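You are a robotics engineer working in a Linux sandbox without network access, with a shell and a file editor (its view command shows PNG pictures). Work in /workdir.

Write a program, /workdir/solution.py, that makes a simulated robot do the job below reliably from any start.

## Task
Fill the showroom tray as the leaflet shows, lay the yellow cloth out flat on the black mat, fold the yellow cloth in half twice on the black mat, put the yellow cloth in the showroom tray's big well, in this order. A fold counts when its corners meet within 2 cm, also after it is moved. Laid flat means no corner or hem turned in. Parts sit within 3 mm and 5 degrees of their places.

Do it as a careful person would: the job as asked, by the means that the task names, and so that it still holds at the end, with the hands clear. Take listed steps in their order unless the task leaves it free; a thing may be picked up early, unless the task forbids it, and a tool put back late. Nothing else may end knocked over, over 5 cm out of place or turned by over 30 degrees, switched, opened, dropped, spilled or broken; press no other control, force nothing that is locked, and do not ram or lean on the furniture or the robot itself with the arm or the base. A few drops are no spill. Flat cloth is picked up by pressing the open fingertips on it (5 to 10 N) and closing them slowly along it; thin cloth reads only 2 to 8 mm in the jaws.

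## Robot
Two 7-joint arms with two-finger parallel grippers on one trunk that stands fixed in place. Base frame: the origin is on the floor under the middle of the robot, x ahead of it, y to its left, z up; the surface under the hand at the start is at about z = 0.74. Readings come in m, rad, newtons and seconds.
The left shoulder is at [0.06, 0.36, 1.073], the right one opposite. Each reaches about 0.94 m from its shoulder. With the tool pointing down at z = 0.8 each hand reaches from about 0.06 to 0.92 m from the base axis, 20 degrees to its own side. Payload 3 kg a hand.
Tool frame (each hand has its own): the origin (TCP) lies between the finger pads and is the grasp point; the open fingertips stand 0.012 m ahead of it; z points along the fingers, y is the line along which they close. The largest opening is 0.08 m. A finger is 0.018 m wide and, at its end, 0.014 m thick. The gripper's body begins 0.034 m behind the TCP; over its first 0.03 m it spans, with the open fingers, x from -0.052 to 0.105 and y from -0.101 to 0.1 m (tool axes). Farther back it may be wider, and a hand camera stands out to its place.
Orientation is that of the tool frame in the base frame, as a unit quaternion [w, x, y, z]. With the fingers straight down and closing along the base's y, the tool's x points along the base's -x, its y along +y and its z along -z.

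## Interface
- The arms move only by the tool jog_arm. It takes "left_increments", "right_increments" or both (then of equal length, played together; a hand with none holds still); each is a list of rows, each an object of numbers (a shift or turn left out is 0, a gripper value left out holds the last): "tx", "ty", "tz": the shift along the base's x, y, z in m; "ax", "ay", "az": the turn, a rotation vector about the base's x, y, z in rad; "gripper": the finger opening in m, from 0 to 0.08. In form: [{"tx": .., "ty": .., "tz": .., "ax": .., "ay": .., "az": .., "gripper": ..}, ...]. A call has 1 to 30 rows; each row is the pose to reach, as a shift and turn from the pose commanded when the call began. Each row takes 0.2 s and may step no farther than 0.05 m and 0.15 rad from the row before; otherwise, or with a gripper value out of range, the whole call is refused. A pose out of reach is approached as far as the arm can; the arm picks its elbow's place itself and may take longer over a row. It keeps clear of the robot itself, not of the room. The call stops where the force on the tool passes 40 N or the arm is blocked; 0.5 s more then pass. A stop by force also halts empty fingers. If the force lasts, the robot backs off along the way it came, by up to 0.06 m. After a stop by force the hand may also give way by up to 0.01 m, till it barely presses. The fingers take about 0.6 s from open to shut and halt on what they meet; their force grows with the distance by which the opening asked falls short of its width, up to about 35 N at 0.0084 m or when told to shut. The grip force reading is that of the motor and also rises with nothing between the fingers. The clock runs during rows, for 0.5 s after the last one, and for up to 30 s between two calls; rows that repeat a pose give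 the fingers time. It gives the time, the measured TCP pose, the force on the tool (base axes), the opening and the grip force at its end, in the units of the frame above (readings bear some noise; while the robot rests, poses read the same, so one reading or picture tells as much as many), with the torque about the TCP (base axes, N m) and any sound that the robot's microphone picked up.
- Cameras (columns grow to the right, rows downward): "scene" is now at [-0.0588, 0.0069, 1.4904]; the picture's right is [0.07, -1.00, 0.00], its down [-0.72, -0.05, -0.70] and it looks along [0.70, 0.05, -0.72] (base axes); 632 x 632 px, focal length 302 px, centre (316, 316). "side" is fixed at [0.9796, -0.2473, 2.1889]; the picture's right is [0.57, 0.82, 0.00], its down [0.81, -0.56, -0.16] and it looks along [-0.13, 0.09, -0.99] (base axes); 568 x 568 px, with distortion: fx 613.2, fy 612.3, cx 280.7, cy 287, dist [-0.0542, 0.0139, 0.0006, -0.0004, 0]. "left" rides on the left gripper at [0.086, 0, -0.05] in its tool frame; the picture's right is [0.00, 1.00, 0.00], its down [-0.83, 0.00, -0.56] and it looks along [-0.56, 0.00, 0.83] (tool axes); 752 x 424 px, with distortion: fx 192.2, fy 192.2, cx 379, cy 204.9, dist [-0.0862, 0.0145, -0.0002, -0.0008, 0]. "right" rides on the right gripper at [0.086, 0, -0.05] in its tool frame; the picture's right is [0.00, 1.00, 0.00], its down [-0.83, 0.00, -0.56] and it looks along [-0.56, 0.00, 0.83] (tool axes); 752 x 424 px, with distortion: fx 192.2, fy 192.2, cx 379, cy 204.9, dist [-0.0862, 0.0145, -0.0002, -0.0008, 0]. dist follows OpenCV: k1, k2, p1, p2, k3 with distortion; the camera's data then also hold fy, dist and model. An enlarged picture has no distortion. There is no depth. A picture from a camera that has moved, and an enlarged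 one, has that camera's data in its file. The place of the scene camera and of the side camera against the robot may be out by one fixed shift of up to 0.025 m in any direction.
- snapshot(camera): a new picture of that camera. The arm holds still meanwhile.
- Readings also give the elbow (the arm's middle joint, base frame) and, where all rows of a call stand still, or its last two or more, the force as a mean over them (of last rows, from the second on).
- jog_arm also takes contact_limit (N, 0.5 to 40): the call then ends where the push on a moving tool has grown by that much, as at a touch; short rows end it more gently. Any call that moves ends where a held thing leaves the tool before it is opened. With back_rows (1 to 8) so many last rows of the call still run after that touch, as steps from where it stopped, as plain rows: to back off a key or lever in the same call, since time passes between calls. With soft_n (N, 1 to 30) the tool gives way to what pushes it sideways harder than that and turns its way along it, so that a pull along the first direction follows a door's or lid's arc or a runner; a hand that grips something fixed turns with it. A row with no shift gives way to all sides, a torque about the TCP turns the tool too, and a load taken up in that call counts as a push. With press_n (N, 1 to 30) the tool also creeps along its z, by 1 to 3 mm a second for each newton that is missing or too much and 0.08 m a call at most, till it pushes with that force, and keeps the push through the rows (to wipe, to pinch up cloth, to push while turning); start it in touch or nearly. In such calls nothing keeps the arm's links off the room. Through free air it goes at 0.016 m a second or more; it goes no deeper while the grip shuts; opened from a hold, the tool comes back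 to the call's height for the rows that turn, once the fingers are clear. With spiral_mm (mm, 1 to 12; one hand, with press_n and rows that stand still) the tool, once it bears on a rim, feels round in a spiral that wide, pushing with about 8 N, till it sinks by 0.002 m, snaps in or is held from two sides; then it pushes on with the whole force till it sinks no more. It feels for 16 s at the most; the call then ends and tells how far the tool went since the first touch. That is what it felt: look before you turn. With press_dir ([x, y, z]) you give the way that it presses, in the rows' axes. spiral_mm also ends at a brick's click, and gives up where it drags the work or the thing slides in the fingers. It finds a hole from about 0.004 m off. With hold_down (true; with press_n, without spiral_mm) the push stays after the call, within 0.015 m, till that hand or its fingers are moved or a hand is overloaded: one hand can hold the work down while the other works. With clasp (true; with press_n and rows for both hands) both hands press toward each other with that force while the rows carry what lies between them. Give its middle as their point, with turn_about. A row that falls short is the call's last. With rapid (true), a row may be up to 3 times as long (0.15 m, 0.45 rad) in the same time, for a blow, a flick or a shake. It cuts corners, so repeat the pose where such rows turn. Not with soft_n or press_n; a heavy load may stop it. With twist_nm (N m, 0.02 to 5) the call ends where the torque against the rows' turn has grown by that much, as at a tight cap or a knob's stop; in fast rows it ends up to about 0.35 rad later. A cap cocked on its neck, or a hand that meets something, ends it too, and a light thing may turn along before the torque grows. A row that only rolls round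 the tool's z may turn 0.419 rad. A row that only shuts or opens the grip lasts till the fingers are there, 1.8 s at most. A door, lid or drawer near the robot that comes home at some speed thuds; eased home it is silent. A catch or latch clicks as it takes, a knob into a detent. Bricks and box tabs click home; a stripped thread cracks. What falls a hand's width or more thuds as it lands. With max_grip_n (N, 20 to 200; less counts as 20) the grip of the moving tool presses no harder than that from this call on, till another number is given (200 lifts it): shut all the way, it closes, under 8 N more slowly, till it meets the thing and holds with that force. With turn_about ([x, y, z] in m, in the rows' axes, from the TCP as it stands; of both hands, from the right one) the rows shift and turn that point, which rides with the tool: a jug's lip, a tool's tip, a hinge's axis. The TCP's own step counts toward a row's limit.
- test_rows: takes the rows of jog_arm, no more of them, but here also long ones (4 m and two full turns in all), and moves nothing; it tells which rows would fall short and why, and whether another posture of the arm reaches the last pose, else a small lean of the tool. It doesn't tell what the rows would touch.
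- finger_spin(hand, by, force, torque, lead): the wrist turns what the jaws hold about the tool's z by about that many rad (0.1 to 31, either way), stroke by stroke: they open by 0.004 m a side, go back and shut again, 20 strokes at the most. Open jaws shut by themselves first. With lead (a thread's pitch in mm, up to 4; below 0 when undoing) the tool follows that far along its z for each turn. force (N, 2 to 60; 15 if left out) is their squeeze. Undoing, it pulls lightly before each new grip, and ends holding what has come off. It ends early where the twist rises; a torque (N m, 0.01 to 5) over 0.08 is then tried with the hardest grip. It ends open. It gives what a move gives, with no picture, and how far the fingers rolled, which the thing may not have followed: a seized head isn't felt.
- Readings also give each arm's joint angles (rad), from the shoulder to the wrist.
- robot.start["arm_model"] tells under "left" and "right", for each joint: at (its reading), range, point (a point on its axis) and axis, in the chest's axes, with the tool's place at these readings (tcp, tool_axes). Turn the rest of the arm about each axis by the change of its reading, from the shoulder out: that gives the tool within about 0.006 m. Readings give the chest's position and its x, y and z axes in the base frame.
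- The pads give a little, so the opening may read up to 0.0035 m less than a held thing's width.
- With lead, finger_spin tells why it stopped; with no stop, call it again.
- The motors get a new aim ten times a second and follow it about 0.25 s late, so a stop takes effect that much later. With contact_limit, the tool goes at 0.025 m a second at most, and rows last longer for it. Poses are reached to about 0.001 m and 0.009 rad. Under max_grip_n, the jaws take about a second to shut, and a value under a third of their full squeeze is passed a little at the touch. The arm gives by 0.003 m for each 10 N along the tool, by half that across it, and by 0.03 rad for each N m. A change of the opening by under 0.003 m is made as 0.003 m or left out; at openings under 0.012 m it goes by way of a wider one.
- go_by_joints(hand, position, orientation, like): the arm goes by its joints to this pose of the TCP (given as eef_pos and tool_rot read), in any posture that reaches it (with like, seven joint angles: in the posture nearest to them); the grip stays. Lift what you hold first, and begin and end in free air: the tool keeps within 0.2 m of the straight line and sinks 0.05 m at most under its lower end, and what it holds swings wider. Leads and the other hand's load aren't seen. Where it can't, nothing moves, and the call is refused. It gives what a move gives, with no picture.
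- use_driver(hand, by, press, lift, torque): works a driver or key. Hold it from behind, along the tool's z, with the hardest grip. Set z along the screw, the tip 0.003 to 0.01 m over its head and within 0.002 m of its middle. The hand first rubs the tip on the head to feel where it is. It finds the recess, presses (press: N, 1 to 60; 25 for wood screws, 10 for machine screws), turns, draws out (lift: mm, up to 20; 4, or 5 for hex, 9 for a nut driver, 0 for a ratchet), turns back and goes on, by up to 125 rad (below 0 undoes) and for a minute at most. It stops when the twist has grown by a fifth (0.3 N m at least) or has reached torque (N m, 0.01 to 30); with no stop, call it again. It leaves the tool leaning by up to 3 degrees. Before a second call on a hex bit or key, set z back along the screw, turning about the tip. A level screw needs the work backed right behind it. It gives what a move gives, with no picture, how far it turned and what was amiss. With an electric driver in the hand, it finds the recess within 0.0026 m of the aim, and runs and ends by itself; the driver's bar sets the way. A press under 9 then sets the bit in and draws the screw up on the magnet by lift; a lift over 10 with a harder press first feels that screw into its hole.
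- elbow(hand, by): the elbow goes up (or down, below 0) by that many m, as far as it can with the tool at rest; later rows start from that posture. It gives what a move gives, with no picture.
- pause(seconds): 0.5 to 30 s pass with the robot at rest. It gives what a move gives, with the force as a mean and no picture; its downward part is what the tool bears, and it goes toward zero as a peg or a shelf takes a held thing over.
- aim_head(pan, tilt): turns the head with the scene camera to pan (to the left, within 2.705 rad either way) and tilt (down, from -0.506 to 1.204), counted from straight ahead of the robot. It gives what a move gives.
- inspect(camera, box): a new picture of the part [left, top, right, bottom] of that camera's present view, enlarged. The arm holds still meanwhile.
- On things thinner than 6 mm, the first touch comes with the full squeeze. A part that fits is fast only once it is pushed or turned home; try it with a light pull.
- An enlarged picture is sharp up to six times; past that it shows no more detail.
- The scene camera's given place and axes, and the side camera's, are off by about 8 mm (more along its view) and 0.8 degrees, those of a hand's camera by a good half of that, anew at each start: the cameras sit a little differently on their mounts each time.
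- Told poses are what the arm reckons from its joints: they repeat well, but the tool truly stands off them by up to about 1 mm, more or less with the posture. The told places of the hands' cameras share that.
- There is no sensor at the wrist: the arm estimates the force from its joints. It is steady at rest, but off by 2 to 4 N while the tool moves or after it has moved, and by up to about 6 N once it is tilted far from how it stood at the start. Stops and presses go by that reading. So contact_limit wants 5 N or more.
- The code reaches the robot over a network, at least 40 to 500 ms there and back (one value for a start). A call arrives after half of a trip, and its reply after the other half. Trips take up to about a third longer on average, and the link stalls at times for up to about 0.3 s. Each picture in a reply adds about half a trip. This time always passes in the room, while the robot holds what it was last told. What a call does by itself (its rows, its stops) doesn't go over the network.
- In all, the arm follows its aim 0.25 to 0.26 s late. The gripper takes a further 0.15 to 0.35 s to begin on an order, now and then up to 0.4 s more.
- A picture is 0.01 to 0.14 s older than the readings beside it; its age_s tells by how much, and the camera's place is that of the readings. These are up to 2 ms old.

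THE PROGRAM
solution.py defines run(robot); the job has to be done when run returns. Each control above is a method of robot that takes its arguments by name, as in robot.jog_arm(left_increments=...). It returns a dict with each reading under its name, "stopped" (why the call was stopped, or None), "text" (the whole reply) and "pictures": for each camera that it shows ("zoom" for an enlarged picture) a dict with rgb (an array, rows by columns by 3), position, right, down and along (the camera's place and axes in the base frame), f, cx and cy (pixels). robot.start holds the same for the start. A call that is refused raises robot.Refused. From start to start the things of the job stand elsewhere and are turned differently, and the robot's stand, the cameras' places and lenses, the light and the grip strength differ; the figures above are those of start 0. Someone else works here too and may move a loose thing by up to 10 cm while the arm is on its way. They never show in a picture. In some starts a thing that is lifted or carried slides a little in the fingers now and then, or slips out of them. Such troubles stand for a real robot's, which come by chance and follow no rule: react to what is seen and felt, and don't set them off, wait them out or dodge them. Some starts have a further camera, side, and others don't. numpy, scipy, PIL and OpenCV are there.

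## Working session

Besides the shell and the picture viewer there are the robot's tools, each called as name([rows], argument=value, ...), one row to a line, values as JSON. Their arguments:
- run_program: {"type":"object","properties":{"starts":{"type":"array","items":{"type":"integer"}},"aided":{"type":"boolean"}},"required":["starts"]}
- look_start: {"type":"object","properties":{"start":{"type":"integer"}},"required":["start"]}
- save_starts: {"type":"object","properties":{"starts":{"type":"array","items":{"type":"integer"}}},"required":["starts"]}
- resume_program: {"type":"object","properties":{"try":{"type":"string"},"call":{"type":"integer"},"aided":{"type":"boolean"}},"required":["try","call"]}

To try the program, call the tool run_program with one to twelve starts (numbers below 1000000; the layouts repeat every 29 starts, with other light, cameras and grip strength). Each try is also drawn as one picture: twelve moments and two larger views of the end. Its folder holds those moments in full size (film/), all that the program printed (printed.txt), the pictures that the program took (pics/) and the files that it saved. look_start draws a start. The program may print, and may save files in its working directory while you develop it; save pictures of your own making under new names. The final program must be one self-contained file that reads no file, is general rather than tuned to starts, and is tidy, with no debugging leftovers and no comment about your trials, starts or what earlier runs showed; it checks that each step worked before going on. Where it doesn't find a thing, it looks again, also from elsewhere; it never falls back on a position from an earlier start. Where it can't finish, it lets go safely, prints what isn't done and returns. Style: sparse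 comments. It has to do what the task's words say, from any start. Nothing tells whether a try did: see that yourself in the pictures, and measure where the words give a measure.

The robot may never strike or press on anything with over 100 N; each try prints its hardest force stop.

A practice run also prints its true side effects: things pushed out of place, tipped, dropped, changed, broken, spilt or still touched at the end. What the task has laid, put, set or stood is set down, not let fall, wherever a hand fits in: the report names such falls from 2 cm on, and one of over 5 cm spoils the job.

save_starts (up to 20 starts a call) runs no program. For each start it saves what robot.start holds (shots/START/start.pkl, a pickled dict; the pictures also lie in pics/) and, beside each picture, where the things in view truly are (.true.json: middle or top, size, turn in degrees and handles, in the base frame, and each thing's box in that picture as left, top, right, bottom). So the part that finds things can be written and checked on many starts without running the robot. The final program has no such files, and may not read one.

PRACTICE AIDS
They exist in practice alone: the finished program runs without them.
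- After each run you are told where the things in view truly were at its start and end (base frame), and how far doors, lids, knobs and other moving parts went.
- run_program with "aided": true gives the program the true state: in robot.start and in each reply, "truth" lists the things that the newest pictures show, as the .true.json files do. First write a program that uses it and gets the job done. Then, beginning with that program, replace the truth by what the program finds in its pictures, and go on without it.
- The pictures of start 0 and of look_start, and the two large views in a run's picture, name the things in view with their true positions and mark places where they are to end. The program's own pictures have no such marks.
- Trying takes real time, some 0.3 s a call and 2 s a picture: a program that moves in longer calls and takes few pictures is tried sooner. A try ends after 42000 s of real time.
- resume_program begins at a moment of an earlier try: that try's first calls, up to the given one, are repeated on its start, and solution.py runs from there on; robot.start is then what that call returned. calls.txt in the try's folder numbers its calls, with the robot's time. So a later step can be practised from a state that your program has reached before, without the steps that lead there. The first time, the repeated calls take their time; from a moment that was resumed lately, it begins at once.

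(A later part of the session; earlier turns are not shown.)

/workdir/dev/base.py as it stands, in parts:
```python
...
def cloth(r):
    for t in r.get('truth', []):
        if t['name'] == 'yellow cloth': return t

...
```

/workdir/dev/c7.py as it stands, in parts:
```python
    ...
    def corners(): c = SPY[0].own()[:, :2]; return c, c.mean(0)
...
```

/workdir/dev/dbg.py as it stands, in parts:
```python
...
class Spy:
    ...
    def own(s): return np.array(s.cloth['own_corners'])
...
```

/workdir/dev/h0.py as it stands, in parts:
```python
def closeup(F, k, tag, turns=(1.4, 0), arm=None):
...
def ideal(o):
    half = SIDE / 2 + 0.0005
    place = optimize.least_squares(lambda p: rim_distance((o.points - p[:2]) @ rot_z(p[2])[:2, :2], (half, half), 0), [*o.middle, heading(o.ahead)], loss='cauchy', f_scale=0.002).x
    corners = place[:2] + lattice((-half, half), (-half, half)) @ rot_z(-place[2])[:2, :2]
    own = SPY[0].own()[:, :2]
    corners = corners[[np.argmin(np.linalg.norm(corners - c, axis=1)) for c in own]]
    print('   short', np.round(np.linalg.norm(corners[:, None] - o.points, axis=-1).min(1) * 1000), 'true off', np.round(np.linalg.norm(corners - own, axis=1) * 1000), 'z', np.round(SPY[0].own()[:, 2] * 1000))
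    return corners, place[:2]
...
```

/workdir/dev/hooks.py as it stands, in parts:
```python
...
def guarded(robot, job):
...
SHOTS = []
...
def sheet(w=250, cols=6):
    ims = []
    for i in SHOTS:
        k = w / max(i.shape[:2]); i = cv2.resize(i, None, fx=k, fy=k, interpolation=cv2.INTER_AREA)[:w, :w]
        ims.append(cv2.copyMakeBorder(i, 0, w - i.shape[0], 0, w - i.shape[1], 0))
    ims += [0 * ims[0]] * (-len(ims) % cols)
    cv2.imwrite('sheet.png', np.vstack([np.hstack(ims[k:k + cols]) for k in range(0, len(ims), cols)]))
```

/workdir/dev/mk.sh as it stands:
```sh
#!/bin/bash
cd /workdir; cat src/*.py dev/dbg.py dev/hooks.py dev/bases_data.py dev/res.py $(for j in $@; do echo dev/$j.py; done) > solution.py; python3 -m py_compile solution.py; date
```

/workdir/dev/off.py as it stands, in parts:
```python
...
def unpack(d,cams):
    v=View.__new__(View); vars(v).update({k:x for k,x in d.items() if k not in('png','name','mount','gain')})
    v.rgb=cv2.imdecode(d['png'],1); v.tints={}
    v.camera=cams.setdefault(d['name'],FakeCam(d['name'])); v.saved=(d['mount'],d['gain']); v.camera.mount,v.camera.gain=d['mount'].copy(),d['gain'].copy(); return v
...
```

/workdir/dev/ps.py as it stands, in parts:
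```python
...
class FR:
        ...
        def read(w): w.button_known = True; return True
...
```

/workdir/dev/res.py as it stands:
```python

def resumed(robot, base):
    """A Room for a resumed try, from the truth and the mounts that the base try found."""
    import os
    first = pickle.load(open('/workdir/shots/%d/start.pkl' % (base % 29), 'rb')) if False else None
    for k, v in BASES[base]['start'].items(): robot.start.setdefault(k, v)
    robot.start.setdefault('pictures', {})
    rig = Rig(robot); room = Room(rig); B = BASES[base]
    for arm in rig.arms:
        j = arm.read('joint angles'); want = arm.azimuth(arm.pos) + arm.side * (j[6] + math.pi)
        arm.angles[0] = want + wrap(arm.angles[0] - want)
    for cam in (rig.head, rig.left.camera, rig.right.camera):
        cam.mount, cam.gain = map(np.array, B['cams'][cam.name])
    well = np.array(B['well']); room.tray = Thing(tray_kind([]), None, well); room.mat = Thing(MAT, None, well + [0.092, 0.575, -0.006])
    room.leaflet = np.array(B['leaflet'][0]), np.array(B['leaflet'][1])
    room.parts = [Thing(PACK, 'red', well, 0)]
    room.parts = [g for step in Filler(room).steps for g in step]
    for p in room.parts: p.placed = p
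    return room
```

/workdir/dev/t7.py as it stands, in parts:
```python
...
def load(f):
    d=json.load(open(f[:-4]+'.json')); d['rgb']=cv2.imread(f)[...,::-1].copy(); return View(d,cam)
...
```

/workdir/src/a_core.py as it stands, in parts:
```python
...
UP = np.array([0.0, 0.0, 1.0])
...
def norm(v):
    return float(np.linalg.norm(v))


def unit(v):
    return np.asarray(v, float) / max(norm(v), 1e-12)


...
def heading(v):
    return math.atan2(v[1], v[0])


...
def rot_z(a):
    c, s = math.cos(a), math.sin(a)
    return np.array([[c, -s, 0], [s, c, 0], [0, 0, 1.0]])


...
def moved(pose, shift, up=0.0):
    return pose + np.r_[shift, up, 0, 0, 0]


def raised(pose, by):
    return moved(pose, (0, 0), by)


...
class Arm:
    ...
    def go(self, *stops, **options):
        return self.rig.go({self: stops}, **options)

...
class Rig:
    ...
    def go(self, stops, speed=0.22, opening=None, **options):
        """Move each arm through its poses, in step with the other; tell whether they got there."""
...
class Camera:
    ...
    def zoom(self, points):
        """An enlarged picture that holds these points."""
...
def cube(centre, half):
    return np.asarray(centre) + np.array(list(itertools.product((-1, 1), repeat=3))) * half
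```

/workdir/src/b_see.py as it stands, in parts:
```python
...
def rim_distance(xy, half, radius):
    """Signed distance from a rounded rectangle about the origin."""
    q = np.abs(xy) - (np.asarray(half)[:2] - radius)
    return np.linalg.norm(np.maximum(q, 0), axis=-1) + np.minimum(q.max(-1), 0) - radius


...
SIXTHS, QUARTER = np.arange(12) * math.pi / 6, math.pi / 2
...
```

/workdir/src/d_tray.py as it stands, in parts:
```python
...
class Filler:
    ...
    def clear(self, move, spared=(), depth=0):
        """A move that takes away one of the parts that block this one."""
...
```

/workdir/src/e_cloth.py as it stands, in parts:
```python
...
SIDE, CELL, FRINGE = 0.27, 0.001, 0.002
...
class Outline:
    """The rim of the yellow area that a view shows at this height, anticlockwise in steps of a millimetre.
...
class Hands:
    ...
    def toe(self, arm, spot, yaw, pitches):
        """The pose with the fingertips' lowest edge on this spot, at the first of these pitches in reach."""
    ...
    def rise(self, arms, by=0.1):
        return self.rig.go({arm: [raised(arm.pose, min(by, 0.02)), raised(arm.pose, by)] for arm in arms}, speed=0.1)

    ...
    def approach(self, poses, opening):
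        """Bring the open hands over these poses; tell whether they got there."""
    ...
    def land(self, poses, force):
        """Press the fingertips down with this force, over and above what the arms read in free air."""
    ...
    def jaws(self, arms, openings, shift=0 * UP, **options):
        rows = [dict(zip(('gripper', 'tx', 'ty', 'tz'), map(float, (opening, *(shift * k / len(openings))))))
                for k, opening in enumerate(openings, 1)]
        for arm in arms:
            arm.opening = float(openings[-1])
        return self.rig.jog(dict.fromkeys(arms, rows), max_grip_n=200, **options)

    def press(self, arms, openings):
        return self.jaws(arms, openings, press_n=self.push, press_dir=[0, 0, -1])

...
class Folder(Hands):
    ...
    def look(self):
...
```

View /workdir/tmp/m1.png

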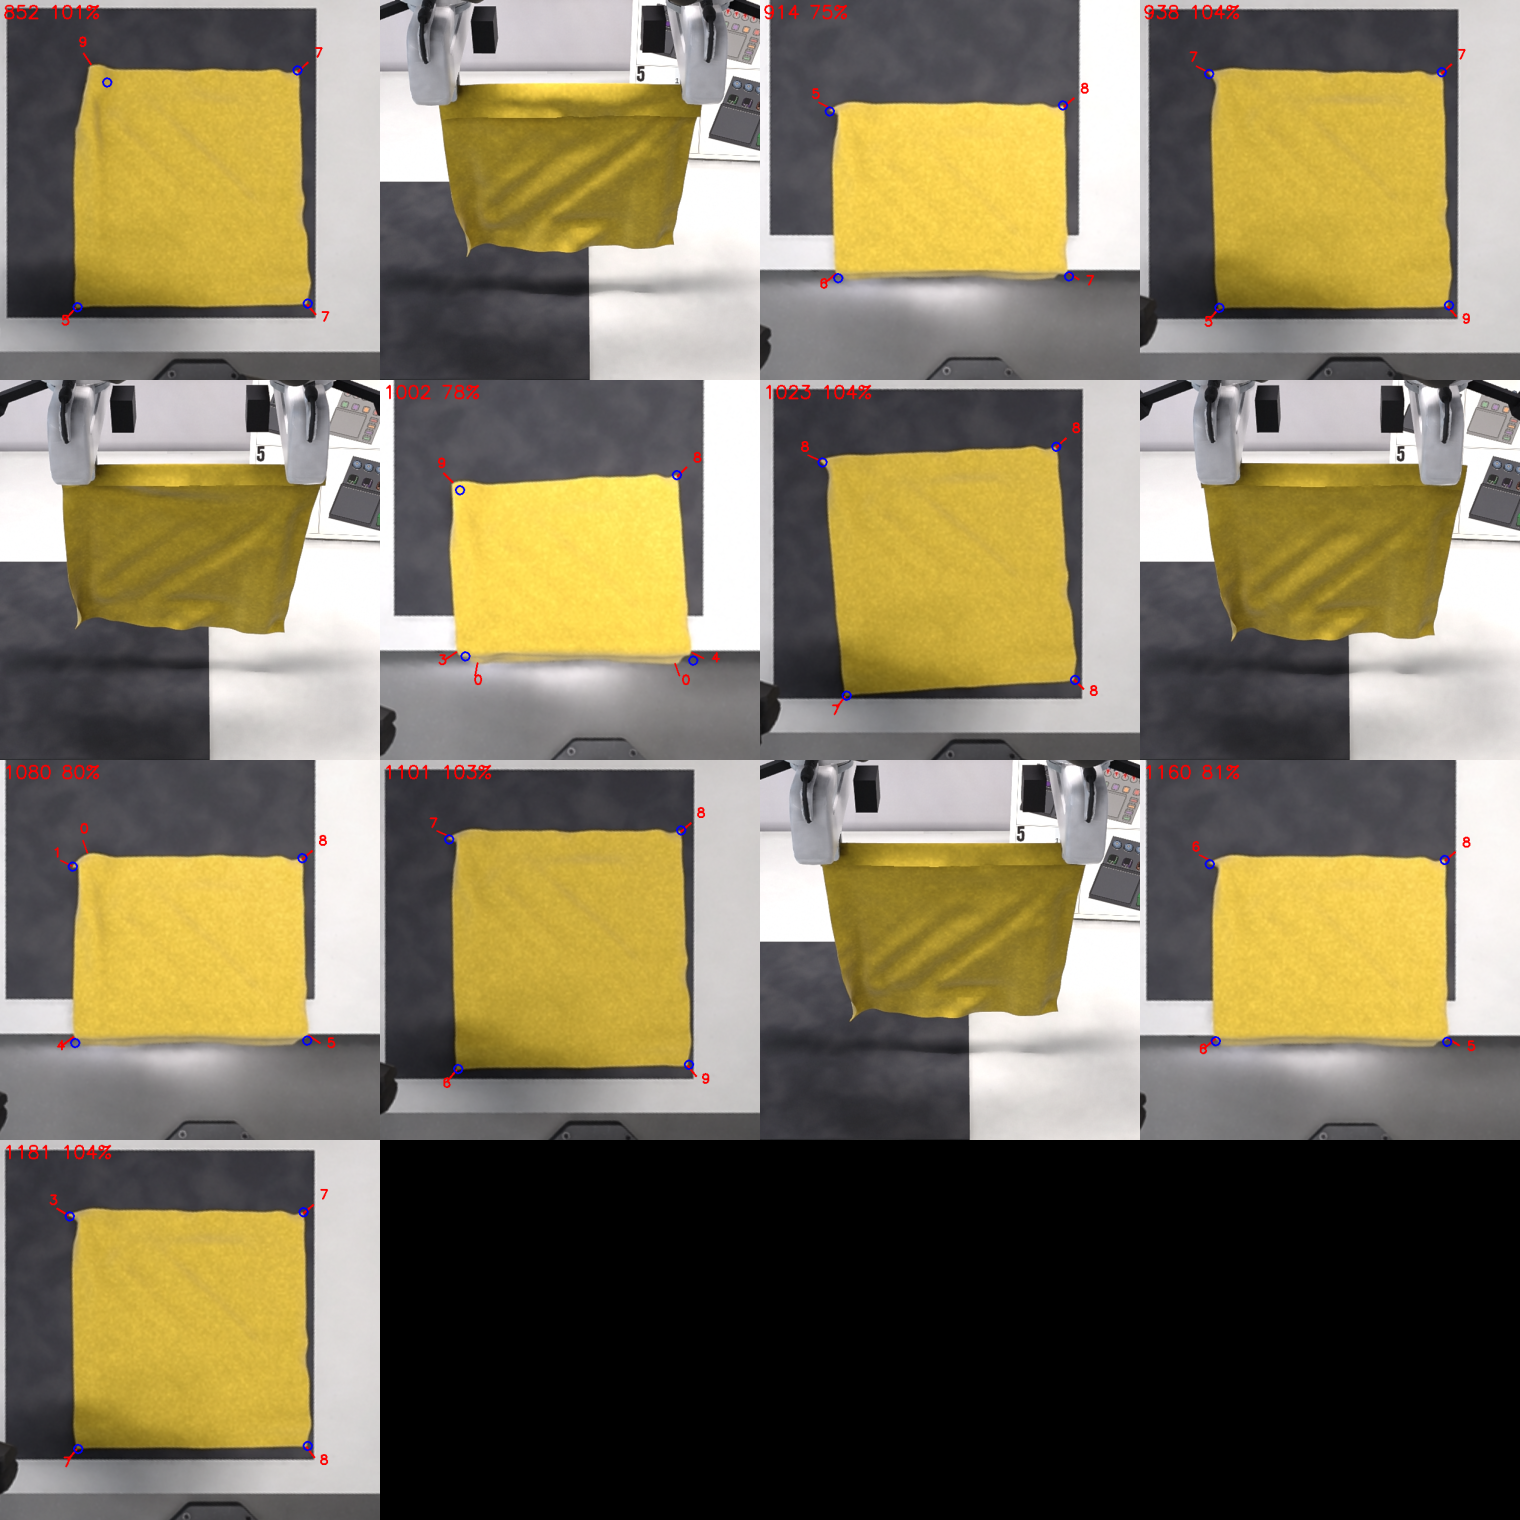

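```bash
cd /workdir && cat > dev/pk.py <<'E'
import re,sys,glob,os
for d in sorted(glob.glob('/workdir/runs/*')):
    run=os.path.basename(d)
    if not int(sys.argv[1])<=int(run[:3])<=int(sys.argv[2]) or not os.path.exists(d+'/log.txt'): continue
    out=[]
    for l in open(d+'/log.txt'):
        if '> fold_once' in l: out.append('|%s' % l.split()[0])
        elif '> shove' in l: out.append('sh')
        elif '> stow' in l: out.append('st')
        elif 'MEET' in l: out.append('(%s)'%l.split()[2])
        elif 'LOOK f2' in l:
            g=[int(x) for x in re.search(r'gaps \[([^]]*)\]',l).group(1).split()]; s=[int(x) for x in re.search(r'sides \[([^]]*)\]',l).group(1).split()]
            out.append('%d[%d-%d d%s b%s]'%(max(g),min(s),max(s),re.search(r'dent (\S+)',l).group(1),re.search(r'bulge (\S+)',l).group(1)))
    if out: print(run,' '.join(out))
E
python3 dev/pk.py 97 113
cat > dev/flatset.py <<'E'
exec(open('/workdir/dev/off.py').read())
data = []
for d in sorted(glob.glob('/workdir/runs/*')):
    run = os.path.basename(d)
    if int(run[:3]) < 78 or not os.path.exists(d + '/views.pkl'): continue
    raw = pickle.load(open(d + '/views.pkl', 'rb')); cams = {}
    for tag, dd in raw:
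        if 'view_of' not in tag: continue
        c = [x for x in dd['things'] or [] if 'cloth' in x['name']]
        if not c or c[0]['lies_open'] < 0.92: continue
        v = unpack(dd, cams); own = np.array(c[0]['own_corners'])
        if own[:, 2].min() < 0.735: continue
        o = Outline(v, 0.744, own[:, :2].mean(0)); o.tips = [tuple(t) for t in o.tips]
        data.append((run, float(tag.split('@')[1]), vars(o), c[0]))
pickle.dump(data, open('/workdir/tmp/flatset.pkl', 'wb')); print(len(data))
E
python3 dev/flatset.py
```

```text
097_start165 |1216 10[125-141 d0 b10] sh 16[124-139 d2 b10] sh 16[121-139 d2 b12] st 24[109-143 d4 b11]
097_start166 |639 22[125-145 d2 b13] sh 22[119-137 d1 b17] |1077 11[126-145 d1 b11] sh 14[119-142 d2 b11] sh 13[116-142 d1 b14] st 31[109-150 d6 b15]
097_start167 |789 14[126-144 d1 b9] sh 15[120-142 d1 b10] sh 15[119-143 d0 b11] st 20[108-146 d1 b12]
097_start168 |765 |789 14[126-146 d2 b10] sh 14[122-142 d3 b10] sh 18[117-141 d1 b10] st 20[110-147 d1 b13]
097_start169 |804 6[125-142 d0 b11] sh 8[122-140 d1 b13] st 11[113-141 d0 b11]
097_start170 |691 13[132-147 d1 b9] sh 17[125-142 d1 b11] st 30[114-147 d0 b10]
097_start171 |916 8[126-145 d0 b10] sh 11[125-143 d3 b11] st 15[124-138 d0 b11]
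097_start172 |574 22[123-150 d5 b14] sh 28[105-145 d9 b19] |910 8[137-145 d1 b4] sh 10[129-144 d0 b6] sh 16[116-142 d0 b8] st 16[116-143 d0 b9] st 228[115-176 d15 b15] |1425 18[121-143 d1 b10] sh 26[120-142 d0 b7] st 30[125-140 d3 b7]
098_start170 17[125-141 d0 b12] st 31[118-149 d0 b11] 25[122-145 d0 b7] 19[136-142 d1 b5]
099_start170 17[125-141 d0 b12] st 15[114-139 d0 b11]
100_start170 17[125-141 d0 b12] st 11[126-141 d0 b6]
101_start173 |753 5[136-142 d0 b6] sh 14[126-143 d1 b11] st 18[119-139 d2 b13] |1213 8[124-142 d0 b7] sh 12[113-144 d1 b10] st 19[110-143 d1 b20] |1620 7[137-144 d1 b5] sh 18[126-140 d0 b7] st 17[122-138 d0 b5] |2059 9[127-147 d1 b5] sh 17[124-144 d0 b11] st 189[15-212 d13 b47] |2779 21[125-141 d0 b10] sh 24[118-137 d0 b13] st 29[120-147 d1 b7]
101_start174 |916 8[134-144 d0 b6] sh 14[127-144 d1 b6] st 6[120-138 d2 b10] |1321 27[125-140 d-0 b9] sh 29[122-139 d0 b15] st 20[132-140 d0 b6] |1883 11[118-148 d2 b11] sh 11[121-147 d1 b11] sh 20[115-139 d2 b9] st 27[121-144 d3 b9]
101_start175 |1158 13[123-142 d1 b9] sh 16[115-143 d0 b12] st 19[111-141 d0 b10] |1902 13[133-141 d1 b6] sh 20[125-144 d1 b8] st 13[134-139 d1 b6]
101_start176 |1137 |1294 |1323 |1664 |1817 17[132-149 d0 b11] sh 16[125-141 d1 b12] st 17[108-137 d5 b11] |3086 9[132-144 d2 b7] sh 15[128-145 d1 b9] st 16[114-136 d0 b10]
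101_start177 |750 11[128-146 d1 b7] sh 12[125-143 d3 b7] sh 13[124-143 d2 b7] st 13[128-143 d0 b6] |1364 7[126-144 d1 b10] sh 9[124-140 d2 b11] st 15[133-142 d3 b14] |1891 15[133-143 d0 b5] sh 22[126-140 d0 b9] st 23[130-142 d1 b18] |2323 15[124-147 d4 b11] sh 24[122-141 d2 b10] st 26[132-152 d2 b6]
101_start178 |916 16[126-145 d2 b10] sh 13[121-140 d1 b9] st 14[109-142 d4 b16] |1432 14[128-147 d3 b8] sh 17[121-146 d4 b9] sh 18[117-146 d3 b10] st 19[102-142 d5 b19] |1829 28[129-146 d1 b7] sh 29[124-143 d2 b9] st 28[118-143 d1 b9] |2851 36[123-148 d0 b12] sh 38[115-152 d0 b13] sh 38[114-154 d0 b13] |3682 18[138-143 d0 b5] sh 17[130-143 d0 b8] sh 18[130-142 d0 b7] st 19[126-138 d1 b8]
101_start180 |1012 9[129-146 d1 b8] sh 17[128-143 d0 b7] st 11[121-147 d6 b9] |2017 15[122-144 d0 b10] sh 14[122-144 d0 b8] st 11[132-136 d1 b8]
106_start179 |631 14[126-141 d0 b7] sh 17[122-143 d1 b6] st 15[93-141 d2 b12] |1514 18[135-145 d3 b7] sh 17[131-144 d1 b6] st 11[127-141 d1 b9]
106_start181 |637 18[133-143 d0 b5] sh 18[125-144 d1 b5] st 20[128-147 d1 b9]
106_start182 |1477 28[137-144 d1 b5] sh 26[132-143 d1 b8] st 23[123-141 d2 b10]
106_start183 |966 16[137-143 d1 b6] sh 15[126-143 d2 b8] sh 15[118-143 d2 b8] st 14[127-139 d3 b9]
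106_start184 |821 |849 |1056 |1084 16[136-144 d1 b7] sh 17[125-144 d2 b8] st 16[115-144 d0 b11]
106_start186 |1118 18[126-139 d1 b9] sh 29[107-142 d7 b13] sh 31[105-141 d6 b14] sh 30[103-141 d6 b15] sh 31[103-142 d0 b14] st 36[107-137 d2 b14]
106_start187 |713 14[132-143 d0 b8] sh 15[101-146 d7 b11] sh 19[98-146 d8 b15] |1384 10[137-140 d0 b9] sh 8[123-140 d0 b7] sh 10[125-141 d0 b8] sh 14[123-142 d0 b8] st 10[126-142 d1 b8]
107_start186 18[126-140 d0 b8] sh 28[107-144 d8 b13]
108_start186 18[125-140 d0 b9] 82[120-178 d1 b18]
109_start186 18[126-140 d0 b9]
113_start188 |1614 16[125-142 d0 b11] (25) |3397 21[126-142 d0 b10] (21) |4255 21[125-140 d0 b8] (21) sh 27[122-139 d1 b10] st 24[120-137 d7 b15] (16)
113_start189 |692 |717 9[136-143 d2 b5] (9) sh 12[130-142 d2 b6] st 8[124-141 d1 b6] (8)
113_start190 |645 16[138-145 d1 b6] (19) |1050 13[114-144 d0 b8] |1607 20[128-143 d0 b10] (28) |2061 22[123-142 d1 b10] (14) sh 23[120-144 d1 b11] st 22[128-147 d0 b10] (26)
113_start191 |1674 13[137-145 d1 b4] (17) sh 22[130-145 d0 b6] st 22[127-140 d2 b7] (17)
113_start193 |3664 25[137-144 d0 b6] (8) sh 26[128-141 d1 b7] st 22[123-144 d3 b9] (6)
233
```

```bash
cd /workdir && cat > dev/pk2.py <<'E'
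import re,sys,glob,os,json,numpy as np
np.set_printoptions(precision=1,suppress=True,linewidth=170)
S={'mat':[], 'sh':[], 'well':[]}
for d in sorted(glob.glob('/workdir/runs/*')):
    run=os.path.basename(d)
    if not int(sys.argv[1])<=int(run[:3])<=int(sys.argv[2]) or not os.path.exists(d+'/log.txt'): continue
    rows=[]; stage=None
    for l in open(d+'/log.txt'):
        if '> fold_again' in l: rows.append({}); stage='mat'
        elif '> shove' in l: stage='sh'
        elif '> stow' in l: stage='well'
        elif 'LOOK f2' in l and rows: rows[-1][stage]=np.array(json.loads(l[l.index('[['):]))
    for r in rows:
        if 'mat' not in r: continue
        c=r['mat']; orders=[[(s+k*e)%4 for k in range(4)] for s in range(4) for e in (1,-1)]
        score=lambda o: sum(r[s][o,2]@[-3,-1,1,3]*(w) for s,w in (('mat',1),('well',-1)) if s in r)
        o=max(orders,key=score); txt=''
        for s in S:
            if s in r:
                c=r[s][o]-r[s].mean(0); g=max(np.linalg.norm(a-b) for a in c for b in c)
                if g<40: S[s].append(c)
                txt+=' %s %2.0f '%(s,g)+' '.join('(%3.0f%4.0f%3.0f)'%tuple(p) for p in c)
        print(run[-3:],o[0],txt.replace(' sh ','\n      sh  ').replace(' well ','\n      wel '))
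for s in S: print(s,len(S[s]),'mean',np.mean(S[s],0).round(1).tolist(),'sd',np.std(S[s],0).round(1).tolist())
E
python3 dev/pk2.py 101 113
```

```text
173 1  mat  5 (  0   1 -2) ( -0   0 -2) ( -2  -1  0) (  2   0  3)
      sh  14 (  5  -2 -3) (  3   0 -4) ( -4   0  0) ( -5   0  6)
      wel 18 ( -4  -9  7) (  3   6 -0) (  0   3 -3) (  1   1 -3)
173 3  mat  8 (  1  -0 -2) ( -1   4 -1) (  1  -2 -1) ( -1  -2  4)
      sh  12 (  4  -2  1) (  2   5 -1) (  2  -2 -2) ( -7  -2  1)
      wel 19 ( -4  -9  2) ( -5   0  1) (  3   4  2) (  6   5 -6)
173 1  mat  7 (  0  -0 -3) ( -1   0 -3) (  0  -0  3) (  1   0  4)
      sh  18 (  9  -1 -6) (  1   1 -2) ( -4  -0  4) ( -6   1  4)
      wel 17 ( -3  -9  6) ( -0   4  2) (  1   2 -3) (  3   3 -4)
173 3  mat  9 (  1   4 -2) (  1   3 -2) ( -1  -5 -1) ( -0  -1  5)
      sh  17 (  6   4 -3) (  6   2 -3) ( -4  -5  0) ( -8  -2  5)
      wel 189 (-122 -63 10) ( 36  20  2) ( 40  19 -1) ( 45  23-10)
173 2  mat 21 ( -4  -1 -4) ( 10   6 -2) (-10   0  1) (  4  -5  6)
      sh  24 (  6  -1-12) ( 11   4  4) (-11   1 -2) ( -5  -4  9)
      wel 29 ( -2  -4  9) (-12  -9  0) (  6  13 -5) (  8  -1 -5)
174 0  mat  8 ( -2  -1 -2) (  0  -0 -1) (  0   3 -1) (  1  -1  5)
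      sh  14 (  1  -2 -4) (  1  -0 -3) (  1   4 -2) ( -4  -1  9)
      wel  6 (  2   1  2) ( -2  -1  0) ( -3   1 -1) (  3  -1 -2)
174 2  mat 27 ( -6  -2 -2) ( -4  -2 -2) ( -6  10 -2) ( 14  -6  6)
      sh  29 (  4  -2-11) ( -2  -2 -6) ( -6  11 -1) (  4  -7 18)
      wel 20 (  0   1  7) (  2   1 -0) ( -2   9 -2) (  0 -11 -4)
174 0  mat 11 (  1  -3 -2) (  1   4 -1) ( -4   3 -2) (  3  -3  4)
      sh  20 ( 10  -4 -6) (  0   4  2) ( -4   2 -2) ( -7  -2  4)
      wel 27 (  0 -15 11) ( -7   3 -4) (  0  10 -0) (  6   3 -6)
175 0  mat 13 ( -7   3 -1) (  6   0 -1) (  0   5 -1) (  0  -8  2)
      sh  16 ( -5   5 -4) (  8  -2  2) (  1   5  0) ( -3  -7  1)
      wel 19 ( -0   9  1) ( -2 -10  2) ( -6   2  0) (  8  -0 -3)
175 1  mat 13 ( -0  -4 -5) ( -0  -2 -5) ( -0   2  4) (  2   2  6)
      sh  20 (  4  -5 -6) (  4  -2 -7) ( -4   4  3) ( -4   2 11)
      wel 13 (  4  -2  5) (  0   0  4) ( -3   2 -5) ( -2   0 -5)
176 1  mat 17 (  2  -8 -2) ( -2   8  1) (  1   1 -2) ( -2  -0  3)
      sh  16 (  2  -8 -1) ( -1   8 -1) (  5  -1 -1) ( -5   1  3)
      wel 17 (  8   2  2) ( -8   6  1) ( -0  -9  1) ( -0   2 -3)
176 1  mat  9 (  1  -0 -3) ( -0  -1 -1) ( -1  -1 -1) (  1   3  5)
      sh  15 (  6  -1 -5) (  0  -1 -0) ( -2  -1 -0) ( -4   2  6)
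      wel 16 ( -2  -8  5) ( -0   0  1) (  5   4 -1) ( -2   4 -6)
177 2  mat 11 (  0   0 -1) (  2   5 -0) ( -5   0 -0) (  2  -6  2)
      sh  13 (  3  -1 -4) (  4   5  0) ( -6   2  0) ( -1  -6  4)
      wel 13 ( -2   0  4) ( -6   2  0) (  2   3 -0) (  4  -6 -4)
177 3  mat  7 ( -1   2 -1) (  1   0 -1) ( -0  -4 -1) (  1   2  3)
      sh   9 (  2   2 -2) (  2   1 -2) ( -1  -4 -2) ( -3   2  4)
      wel 15 ( -3  -6  1) ( -2  -6  0) (  5   7  0) ( -1   4 -2)
177 0  mat 15 ( -0  -2 -4) ( -2   8 -3) ( -4  -3  0) (  6  -2  6)
      sh  22 (  8  -3 -7) (  2   7 -2) ( -4  -1 -3) ( -5  -3 11)
      wel 23 ( -5  -8  6) (-12   6  2) (  9   6 -3) (  8  -2 -6)
177 2  mat 15 (  1  -1 -4) (  2   1 -1) ( -7   6  2) (  3  -5  4)
      sh  24 ( 11  -5 -3) (  4   1  1) ( -9   8 -4) ( -5  -5  6)
      wel 26 (  0 -11  4) ( -3  -6 -2) ( -1  15  0) (  3   1 -2)
178 1  mat 16 (  3   3 -2) ( -2   2 -2) (  5  -7  0) ( -7   2  4)
      sh  13 (  5   2 -2) (  2   2 -5) (  1  -6  3) ( -7   2  3)
      wel 14 ( -5  -4  2) ( -3   0  3) (  6  -4 -2) (  2   8 -2)
178 0  mat 14 (  2  -0 -1) (  2   4 -0) ( -8   2 -1) (  4  -4  3)
      sh  18 (  8  -4 -2) (  4   4  0) ( -8   4 -2) ( -3  -3  4)
      wel 19 (  1  -8  2) ( -6  -2  0) (  2  12 -0) (  2  -2 -2)
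178 2  mat 28 ( -4   0 -0) ( 14  12 -0) (-10  -3 -0) (  0 -10  2)
      sh  29 ( -0  -1 -3) ( 14  10  7) (-10  -2 -5) ( -3  -8  1)
      wel 28 (  1   2  2) (-15 -10  2) (  6   8  0) (  9  -0 -4)
178 3  mat 36 ( -5 -14 -2) (  7   6 -0) ( -4  22 -2) (  2 -14  4)
      sh  38 (  2 -12 -4) (  9   6  5) ( -4  22 -1) ( -8 -16  1)
178 0  mat 18 ( -5  -3 -5) ( -3  -4 -5) ( -3   3  6) ( 10   4  3)
      sh  18 ( -1  -2 -9) (  2  -4 -6) ( -7   4  7) (  5   3  7)
      wel 19 (  2   2  4) (  2  -4  3) (  4   8 -2) ( -7  -7 -4)
180 3  mat  9 ( -1   1 -4) (  2   3 -2) ( -1  -4  2) (  0   1  5)
      sh  17 (  6   1 -8) (  2   2  0) ( -4  -4  2) ( -4   1  6)
      wel 11 ( -3  -2  3) ( -6  -0  0) (  5   0 -2) (  4   2 -2)
180 0  mat 15 ( -1  -1 -4) ( -3   2 -4) ( -2   2  2) (  6  -4  7)
      sh  14 (  2  -2 -6) ( -2   2 -3) ( -2   2  2) (  3  -3  8)
      wel 11 (  1  -0  2) ( -5   2  1) ( -0   2 -1) (  5  -2 -2)
179 1  mat 14 ( -2  -2 -4) ( -5  -2 -4) (  3  -0  2) (  3   5  6)
      sh  17 (  1  -4 -6) ( -4  -2 -5) (  2   0  4) (  1   6  8)
      wel 15 (  6  -5  3) (  1   3  2) ( -2  -1 -2) ( -5   3 -3)
179 2  mat 18 ( -4   1 -4) (  0   2 -2) ( -5   4  2) (  9  -7  4)
      sh  17 ( -2   0 -6) (  2   0 -3) ( -5   4  2) (  6  -4  8)
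      wel 11 (  2   1  4) ( -4  -1  3) (  0   6 -3) (  2  -5 -3)
181 2  mat 18 ( -4   5 -3) (  2   0 -3) ( -8   1  3) (  9  -6  3)
      sh  18 ( -2   4 -5) (  2   0 -3) ( -8   2  3) (  8  -6  5)
      wel 20 ( -6   3  2) ( -5  -2  2) (  3   7 -2) (  9  -9 -2)
182 2  mat 28 ( -7  -2 -5) ( -5  -4 -2) ( -7   4  2) ( 19   2  4)
      sh  26 ( -4  -4 -7) ( -5  -3 -3) ( -8   6  3) ( 17   0  8)
      wel 23 (  6   3  4) (  4   2  1) ( -1   9 -2) ( -8 -13 -3)
183 2  mat 16 ( -4  -4 -2) (  1  -2 -2) ( -4   8  2) (  7  -2  2)
      sh  15 ( -3  -4 -5) (  1  -2 -2) ( -3  10  3) (  4  -4  4)
      wel 14 (  6   0  2) (  2  -4  0) ( -6   7  0) ( -1  -4 -3)
184 2  mat 16 ( -4   0 -2) ( -2   7 -2) (  0  -2  0) (  5  -6  3)
      sh  17 (  0  -1 -5) (  2   8 -3) ( -2  -2  1) (  0  -6  7)
      wel 16 (  0   0  3) ( -8   3  3) (  4   1 -3) (  4  -4 -4)
186 2  mat 18 ( -2  -6 -4) (  2  -4 -2) ( -4  11  2) (  4  -2  4)
      sh  31 (  8 -12  2) (  1  -6  2) ( -5  16 -4) ( -4   2 -0)
      wel 36 (  8 -18  4) (  4  -5 -2) (-10  12 -4) ( -0  12  2)
187 2  mat 14 ( -1   1 -1) (  2   2 -0) ( -6   3 -0) (  4  -6  2)
      sh  19 (  5  -7  1) (  5  -2  1) ( -5   9 -2) ( -5   0  0)
187 3  mat 10 ( -2   0 -4) ( -2   0 -3) (  2  -2  2) (  2   0  5)
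      sh  14 (  4  -2 -5) (  2   0 -5) ( -2  -1  4) ( -4   3  6)
      wel 10 ( -1  -2  3) ( -3   2  3) (  1  -0 -2) (  4   2 -4)
188 2  mat 16 ( -5  -4 -5) ( -2   1 -3) (  0   5  4) (  7  -3  5)
188 2  mat 21 ( -8  -0 -4) ( 10  10 -3) ( -5  -2  4) (  3  -8  4)
188 3  mat 21 ( -4  -3 -8) ( -2  -2 -2) ( 12   4  4) ( -4   1  7)
      sh  27 (  4  -3-14) ( -1  -2 -5) (  7   4 11) ( -9   2  9)
      wel 24 (  0  -1  6) (  3   4  0) ( -8 -11 -3) (  5   9 -4)
189 1  mat  9 ( -0   1 -2) ( -2   3 -2) (  1  -4 -1) (  2  -1  5)
      sh  12 (  3   0 -6) ( -1   4 -2) ( -2  -4  2) (  0  -0  6)
      wel  8 (  0  -2  4) ( -5   0  0) (  3   2 -2) (  1   0 -2)
190 2  mat 16 ( -5  -4 -2) (  4  -4 -2) ( -5   9 -0) (  6  -2  4)
190 1  mat 13 ( -1  -3 -4) (  2   0 -3) (  0   0 -1) ( -1   3  7)
190 2  mat 20 ( -5  -6 -8) ( -0  -1  0) ( -3   8  2) (  9  -2  5)
190 3  mat 22 (  2  -5 -5) (  4  -9 -1) (  2  13  0) ( -8   2  5)
      sh  23 (  5  -6 -5) (  2 -10  1) (  4  12 -2) (-12   5  6)
      wel 22 ( -0 -10  5) (  4 -10 -1) ( -5   8  1) (  2  10 -5)
191 1  mat 13 (  0  -4 -4) ( -2  -4 -4) (  2   4  4) ( -0   5  4)
      sh  22 (  7  -5 -9) ( -2  -4 -3) ( -1   4  6) ( -4   5  7)
      wel 22 (  3 -11  8) (  5   1 -0) ( -4   3 -4) ( -3   6 -4)
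193 2  mat 25 (-10  -2 -4) (  6   6 -3) (-11  -2  2) ( 14  -2  4)
      sh  26 ( -6  -0 -8) (  9   4  1) (-13   0 -1) ( 11  -4  7)
      wel 22 (  6   7  3) ( -9  -5  3) (  6   9 -3) ( -2 -11 -4)
mat 42 mean [[-2.2, -1.5, -3.2], [1.0, 1.4, -1.9], [-2.3, 2.1, 0.9], [3.4, -2.0, 4.3]] sd [[3.0, 3.3, 1.7], [4.0, 4.2, 1.3], [4.2, 5.5, 1.9], [5.2, 4.0, 1.4]]
sh 37 mean [[3.1, -2.3, -5.1], [2.4, 1.1, -1.4], [-3.4, 2.8, 0.7], [-2.1, -1.6, 5.8]] sd [[4.1, 3.6, 3.4], [3.9, 4.2, 3.2], [4.4, 5.7, 3.2], [5.8, 4.3, 3.5]]
well 34 mean [[0.4, -3.3, 4.1], [-2.9, -0.9, 0.9], [0.6, 4.4, -1.6], [1.9, -0.1, -3.4]] sd [[3.7, 6.0, 2.3], [4.9, 4.5, 1.7], [4.4, 5.7, 1.7], [4.3, 5.8, 1.6]]
```

```bash
cd /workdir && cat > dev/flatfit.py <<'E'
exec(open('/workdir/dev/off.py').read())
data = pickle.load(open('/workdir/tmp/flatset.pkl', 'rb')); rows = []; seen = collections.Counter()
for run, t, d, c in data:
    seen[run] += 1
    if seen[run] > 12: continue
    o = Outline.__new__(Outline); vars(o).update(d); own = np.array(c['own_corners']); half = SIDE / 2 + 0.0005
    place = optimize.least_squares(lambda p: rim_distance((o.points - p[:2]) @ rot_z(p[2])[:2, :2], (half, half), 0), [*o.middle, heading(o.ahead)], loss='cauchy', f_scale=0.002).x
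    P = (o.points - place[:2]) @ rot_z(place[2])[:2, :2]; T = (own[:, :2] - place[:2]) @ rot_z(place[2])[:2, :2]
    inset = -rim_distance(P, (half, half), 0).min()
    for k, q in enumerate(T):
        s = np.sign(q); L = half - P * s; off = norm(half - q * s)
        short = np.linalg.norm(L, axis=1).min()
        diag = (L.sum(1) / 2 ** 0.5).min()
        # local hems
        a = L[(L[:, 0] > 0.02) & (L[:, 0] < 0.06) & (L[:, 1] < L[:, 0]) & (L[:, 1] < 0.05)][:, 1]; b = L[(L[:, 1] > 0.02) & (L[:, 1] < 0.06) & (L[:, 0] < L[:, 1]) & (L[:, 0] < 0.05)][:, 0]
        near = L[np.linalg.norm(L, axis=1) < 0.06]
        box = near.min(0); cut = diag - box.sum() / 2 ** 0.5
        i = np.argmin(L.sum(1)); u, v = L[(i + 18) % len(L)] - L[i], L[(i - 18) % len(L)] - L[i]
        wide = np.ptp(L[L.sum(1) / 2 ** 0.5 < diag + 0.006] @ unit([1, -1]))
        rows.append((run[-3:], int(t), k, off * 1e3, own[k, 2] * 1e3 - 743, short * 1e3, diag * 1e3, cut * 1e3, wide * 1e3, inset * 1e3, o.dent * 1e3, o.bulge * 1e3, o.area / SIDE ** 2 * 100, c['lies_open'] * 100))
pickle.dump(rows, open('/workdir/tmp/flatrows.pkl', 'wb'))
R = np.array([r[3:] for r in rows]); im = np.full((900, 1500, 3), 255, np.uint8)
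for j, (name, col, sc) in enumerate((('short', 2, 18), ('diag', 3, 18), ('cut', 4, 18), ('wide', 5, 8), ('wide+2diag', None, 5), ('cut+diag', None, 10))):
    f = R[:, col] if col else (R[:, 5] + 2 * R[:, 3] if j == 4 else R[:, 4] + R[:, 3]); x0, y0 = 500 * (j % 3) + 40, 450 * (j // 3) + 430
    cv2.putText(im, name, (x0, y0 - 400), 0, 0.7, (0, 0, 0), 1)
    for g in range(0, 100, 5):
        if g * sc < 450: cv2.line(im, (x0 + g * sc, y0), (x0 + g * sc, y0 - 380), (220,) * 3); cv2.putText(im, str(g), (x0 + g * sc - 5, y0 + 15), 0, 0.35, (0, 0, 0))
        if g <= 30: cv2.line(im, (x0, y0 - g * 12), (x0 + 450, y0 - g * 12), (220,) * 3)
    for x, r in zip(f, R): cv2.circle(im, (x0 + int(min(x * sc, 450)), y0 - int(min(r[0], 31) * 12)), 2, (0, 0, 255) if r[1] > 6 else (255, 0, 0), -1)
cv2.imwrite('/workdir/tmp/m1.png', im)
E
python3 dev/flatfit.py
```

```text
(no output)
```

View /workdir/tmp/m1.png

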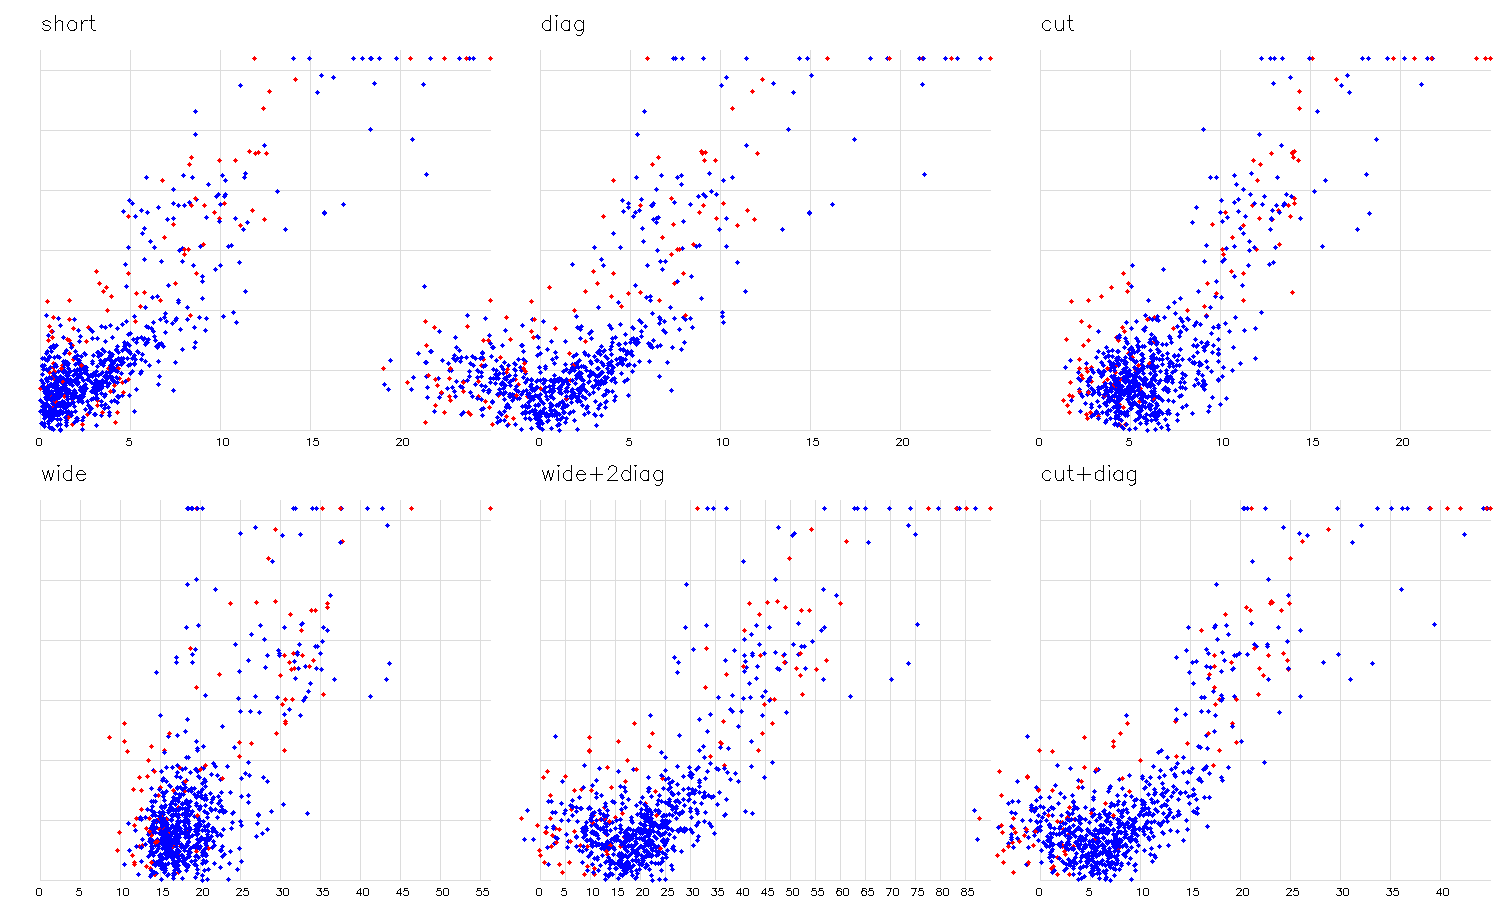

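```bash
cd /workdir && python3 - <<'E'
import pickle, numpy as np, itertools
np.set_printoptions(precision=1,suppress=True,linewidth=170)
rows=pickle.load(open('tmp/flatrows.pkl','rb')); R=np.array([r[3:] for r in rows]).reshape(-1,4,11); ids=[r[:2] for r in rows[::4]]
off=R[...,0].max(1); bad=off>=14; good=off<11
print(len(R),bad.sum(),good.sum())
res=[]
for a,b,c in itertools.product((0,0.25,0.5,1),(0,0.25,0.5,1),(0,0.1,0.2,0.3)):
    f=(R[...,4]+a*R[...,3]+b*R[...,2]+c*R[...,5]).max(1)
    t=np.sort(f[bad])[[0,2,5]]
    res.append(([int((f[good]>=x).sum()) for x in t],a,b,c,t))
for r in sorted(res,key=lambda r:sum(r[0]))[:8]+res[:3]: print(r)
f=R[...,2].max(1)+R[:,0,8]; print('old', (f[bad]<15).sum(), (f[good]>=15).sum(), (f[bad]<20).sum(), (f[good]>=20).sum())
f=(R[...,4]+0.5*R[...,3]).max(1)
ok=f<13
for k in np.argsort(-R[:,0,6]*ok)[:14]: print(ids[k],R[k,:,0],R[k,0,6:])
print(np.percentile(R[ok,0,6:],[0,5,50,95,100],axis=0))
E
```

```text
214 88 110
([7, 5, 4], 0, 1, 0.3, array([23.7, 24.4, 24.9]))
([7, 5, 4], 0.25, 1, 0.3, array([25.1, 26. , 26.4]))
([9, 4, 4], 0, 1, 0.2, array([21. , 21.9, 22.3]))
([7, 7, 5], 0, 0.5, 0.1, array([15.5, 15.7, 16.3]))
([10, 6, 4], 0.25, 0.5, 0.2, array([18.8, 19.7, 20.3]))
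([11, 6, 3], 0.25, 1, 0.2, array([22.2, 23.2, 24. ]))
([10, 6, 5], 0, 0.5, 0.2, array([17.2, 18.3, 18.7]))
([10, 7, 4], 0.25, 0.5, 0.1, array([16.7, 17.3, 17.7]))
([25, 16, 8], 0, 0, 0, array([ 9.1,  9.6, 10.1]))
([26, 15, 8], 0, 0, 0.1, array([11.4, 11.8, 12.7]))
([23, 18, 8], 0, 0, 0.2, array([13.6, 14.1, 14.8]))
old 3 14 20 0
('174', 804) [ 4.3 17.4  4.5  2.6] [ 11.5  10.6  12.6 101.4  96. ]
('175', 1828) [ 9.1  0.5 13.5  6.6] [ 9.9  9.1  8.  96.7 93. ]
('183', 828) [3.4 5.3 3.3 9.3] [  7.9   6.8  10.1 102.3  96. ]
('155', 1692) [0.9 3.  7.5 4.8] [  7.2   4.2   7.8 102.5  97. ]
('173', 697) [ 2.6  3.4  5.1 11. ] [  6.7   0.2  11.5 102.4  97. ]
('175', 1017) [3.8 9.2 0.3 8.4] [  6.2   2.5   6.7 103.2  97. ]
('173', 2634) [ 2.9 14.1  5.6 18.2] [  5.9   0.7  10.1 104.6  97. ]
('178', 1432) [6.1 1.4 2.9 5.4] [  5.8   3.8   4.8 102.1  96. ]
('158', 616) [6.5 9.4 2.6 9.3] [  5.8   1.1   5.4 103.2  96. ]
('180', 1102) [4.1 4.2 0.9 3.7] [  5.7   7.7  10.2 103.3  96. ]
('180', 1182) [2.9 5.3 1.4 2.9] [  5.7   8.9   7.6 104.   97. ]
('176', 1664) [ 4.1 10.9  1.2 11.6] [  5.6   4.9   6.9 102.   96. ]
('155', 1666) [3.2 3.4 3.6 5.3] [  5.4   4.6   5.1 103.   97. ]
('173', 678) [0.7 6.  4.  9.4] [  5.4   0.2   7.3 103.6  97. ]
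[[  0.6   0.    4.8  96.7  93. ]
 [  0.9   0.    5.4 102.   96. ]
 [  3.3   1.3   7.3 104.3  97. ]
 [  6.    7.3  10.4 106.   99. ]
 [ 11.5  10.6  12.6 106.8 100. ]]
```

```bash
cd /workdir && cat > dev/h1.py <<'E'

def peek(F, tag, arm, keep=True):
    v = arm.camera.zoom(cube(arm.pos - 0.012 * UP, [0.025, 0.025, 0.01])); im = v.rgb[..., ::-1].copy(); cv2.putText(im, tag, (5, 30), 0, 1.0, (0, 0, 255), 2); SHOTS.append(im)
    print('%.0f' % SPY[0].t, tag, np.round(SPY[0].own() * 1000).astype(int).tolist(), SPY[0].cloth['top_z'], 'tcp', np.round(arm.pos * 1000), arm.width)
def job(robot):
    room = resumed(robot, 193); F = Folder(room); F.where = np.array([0.697, 0.176]); arm = F.rig.left
    o = F.look(); corners, mid = ideal(o); corner = corners[3]; out = unit(corner - mid); SHOTS.clear()
    first = True
    for inside, wide, narrow in ((0.016, 0.024, 0.014), (0.019, 0.024, 0.014), (0.022, 0.024, 0.012)):
        pose = F.toe(arm, corner - inside * out, heading(out) - QUARTER, [0]); back = moved(pose, -0.05 * out)
        if first: F.approach({arm: back}, wide); first = False
        arm.go(raised(back, 0.03), opening=wide); F.land({arm: back}, 4)
        start = raised(arm.pose, 0.002)
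        arm.go(start, *[moved(start, a * out, u) for a, u in ((0.01, 0), (0.028, 0.006), (0.04, 0.003), (0.05, 0.0))], speed=0.02)
        F.press([arm], [wide] * 6); peek(F, 'pressed %d' % (inside * 1000), arm)
        F.press([arm], np.r_[np.linspace(wide, narrow, 4), narrow, narrow]); peek(F, 'bent', arm)
        F.rise([arm], 0.03); peek(F, 'free', arm)
        if SPY[0].own()[3, 2] < 0.75: break
    F.rise([arm], 0.05); F.jaws([arm], [0.08])
    closeup(F, 3, 'after', (1.4, 0.7))
    o = F.look(); corners, mid = ideal(o); sheet(500, 3)
    return 'done'
def run(robot): guarded(robot, job)
E
dev/mk.sh m_cloth tr h0 h1
```

```text
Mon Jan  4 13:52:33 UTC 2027
```

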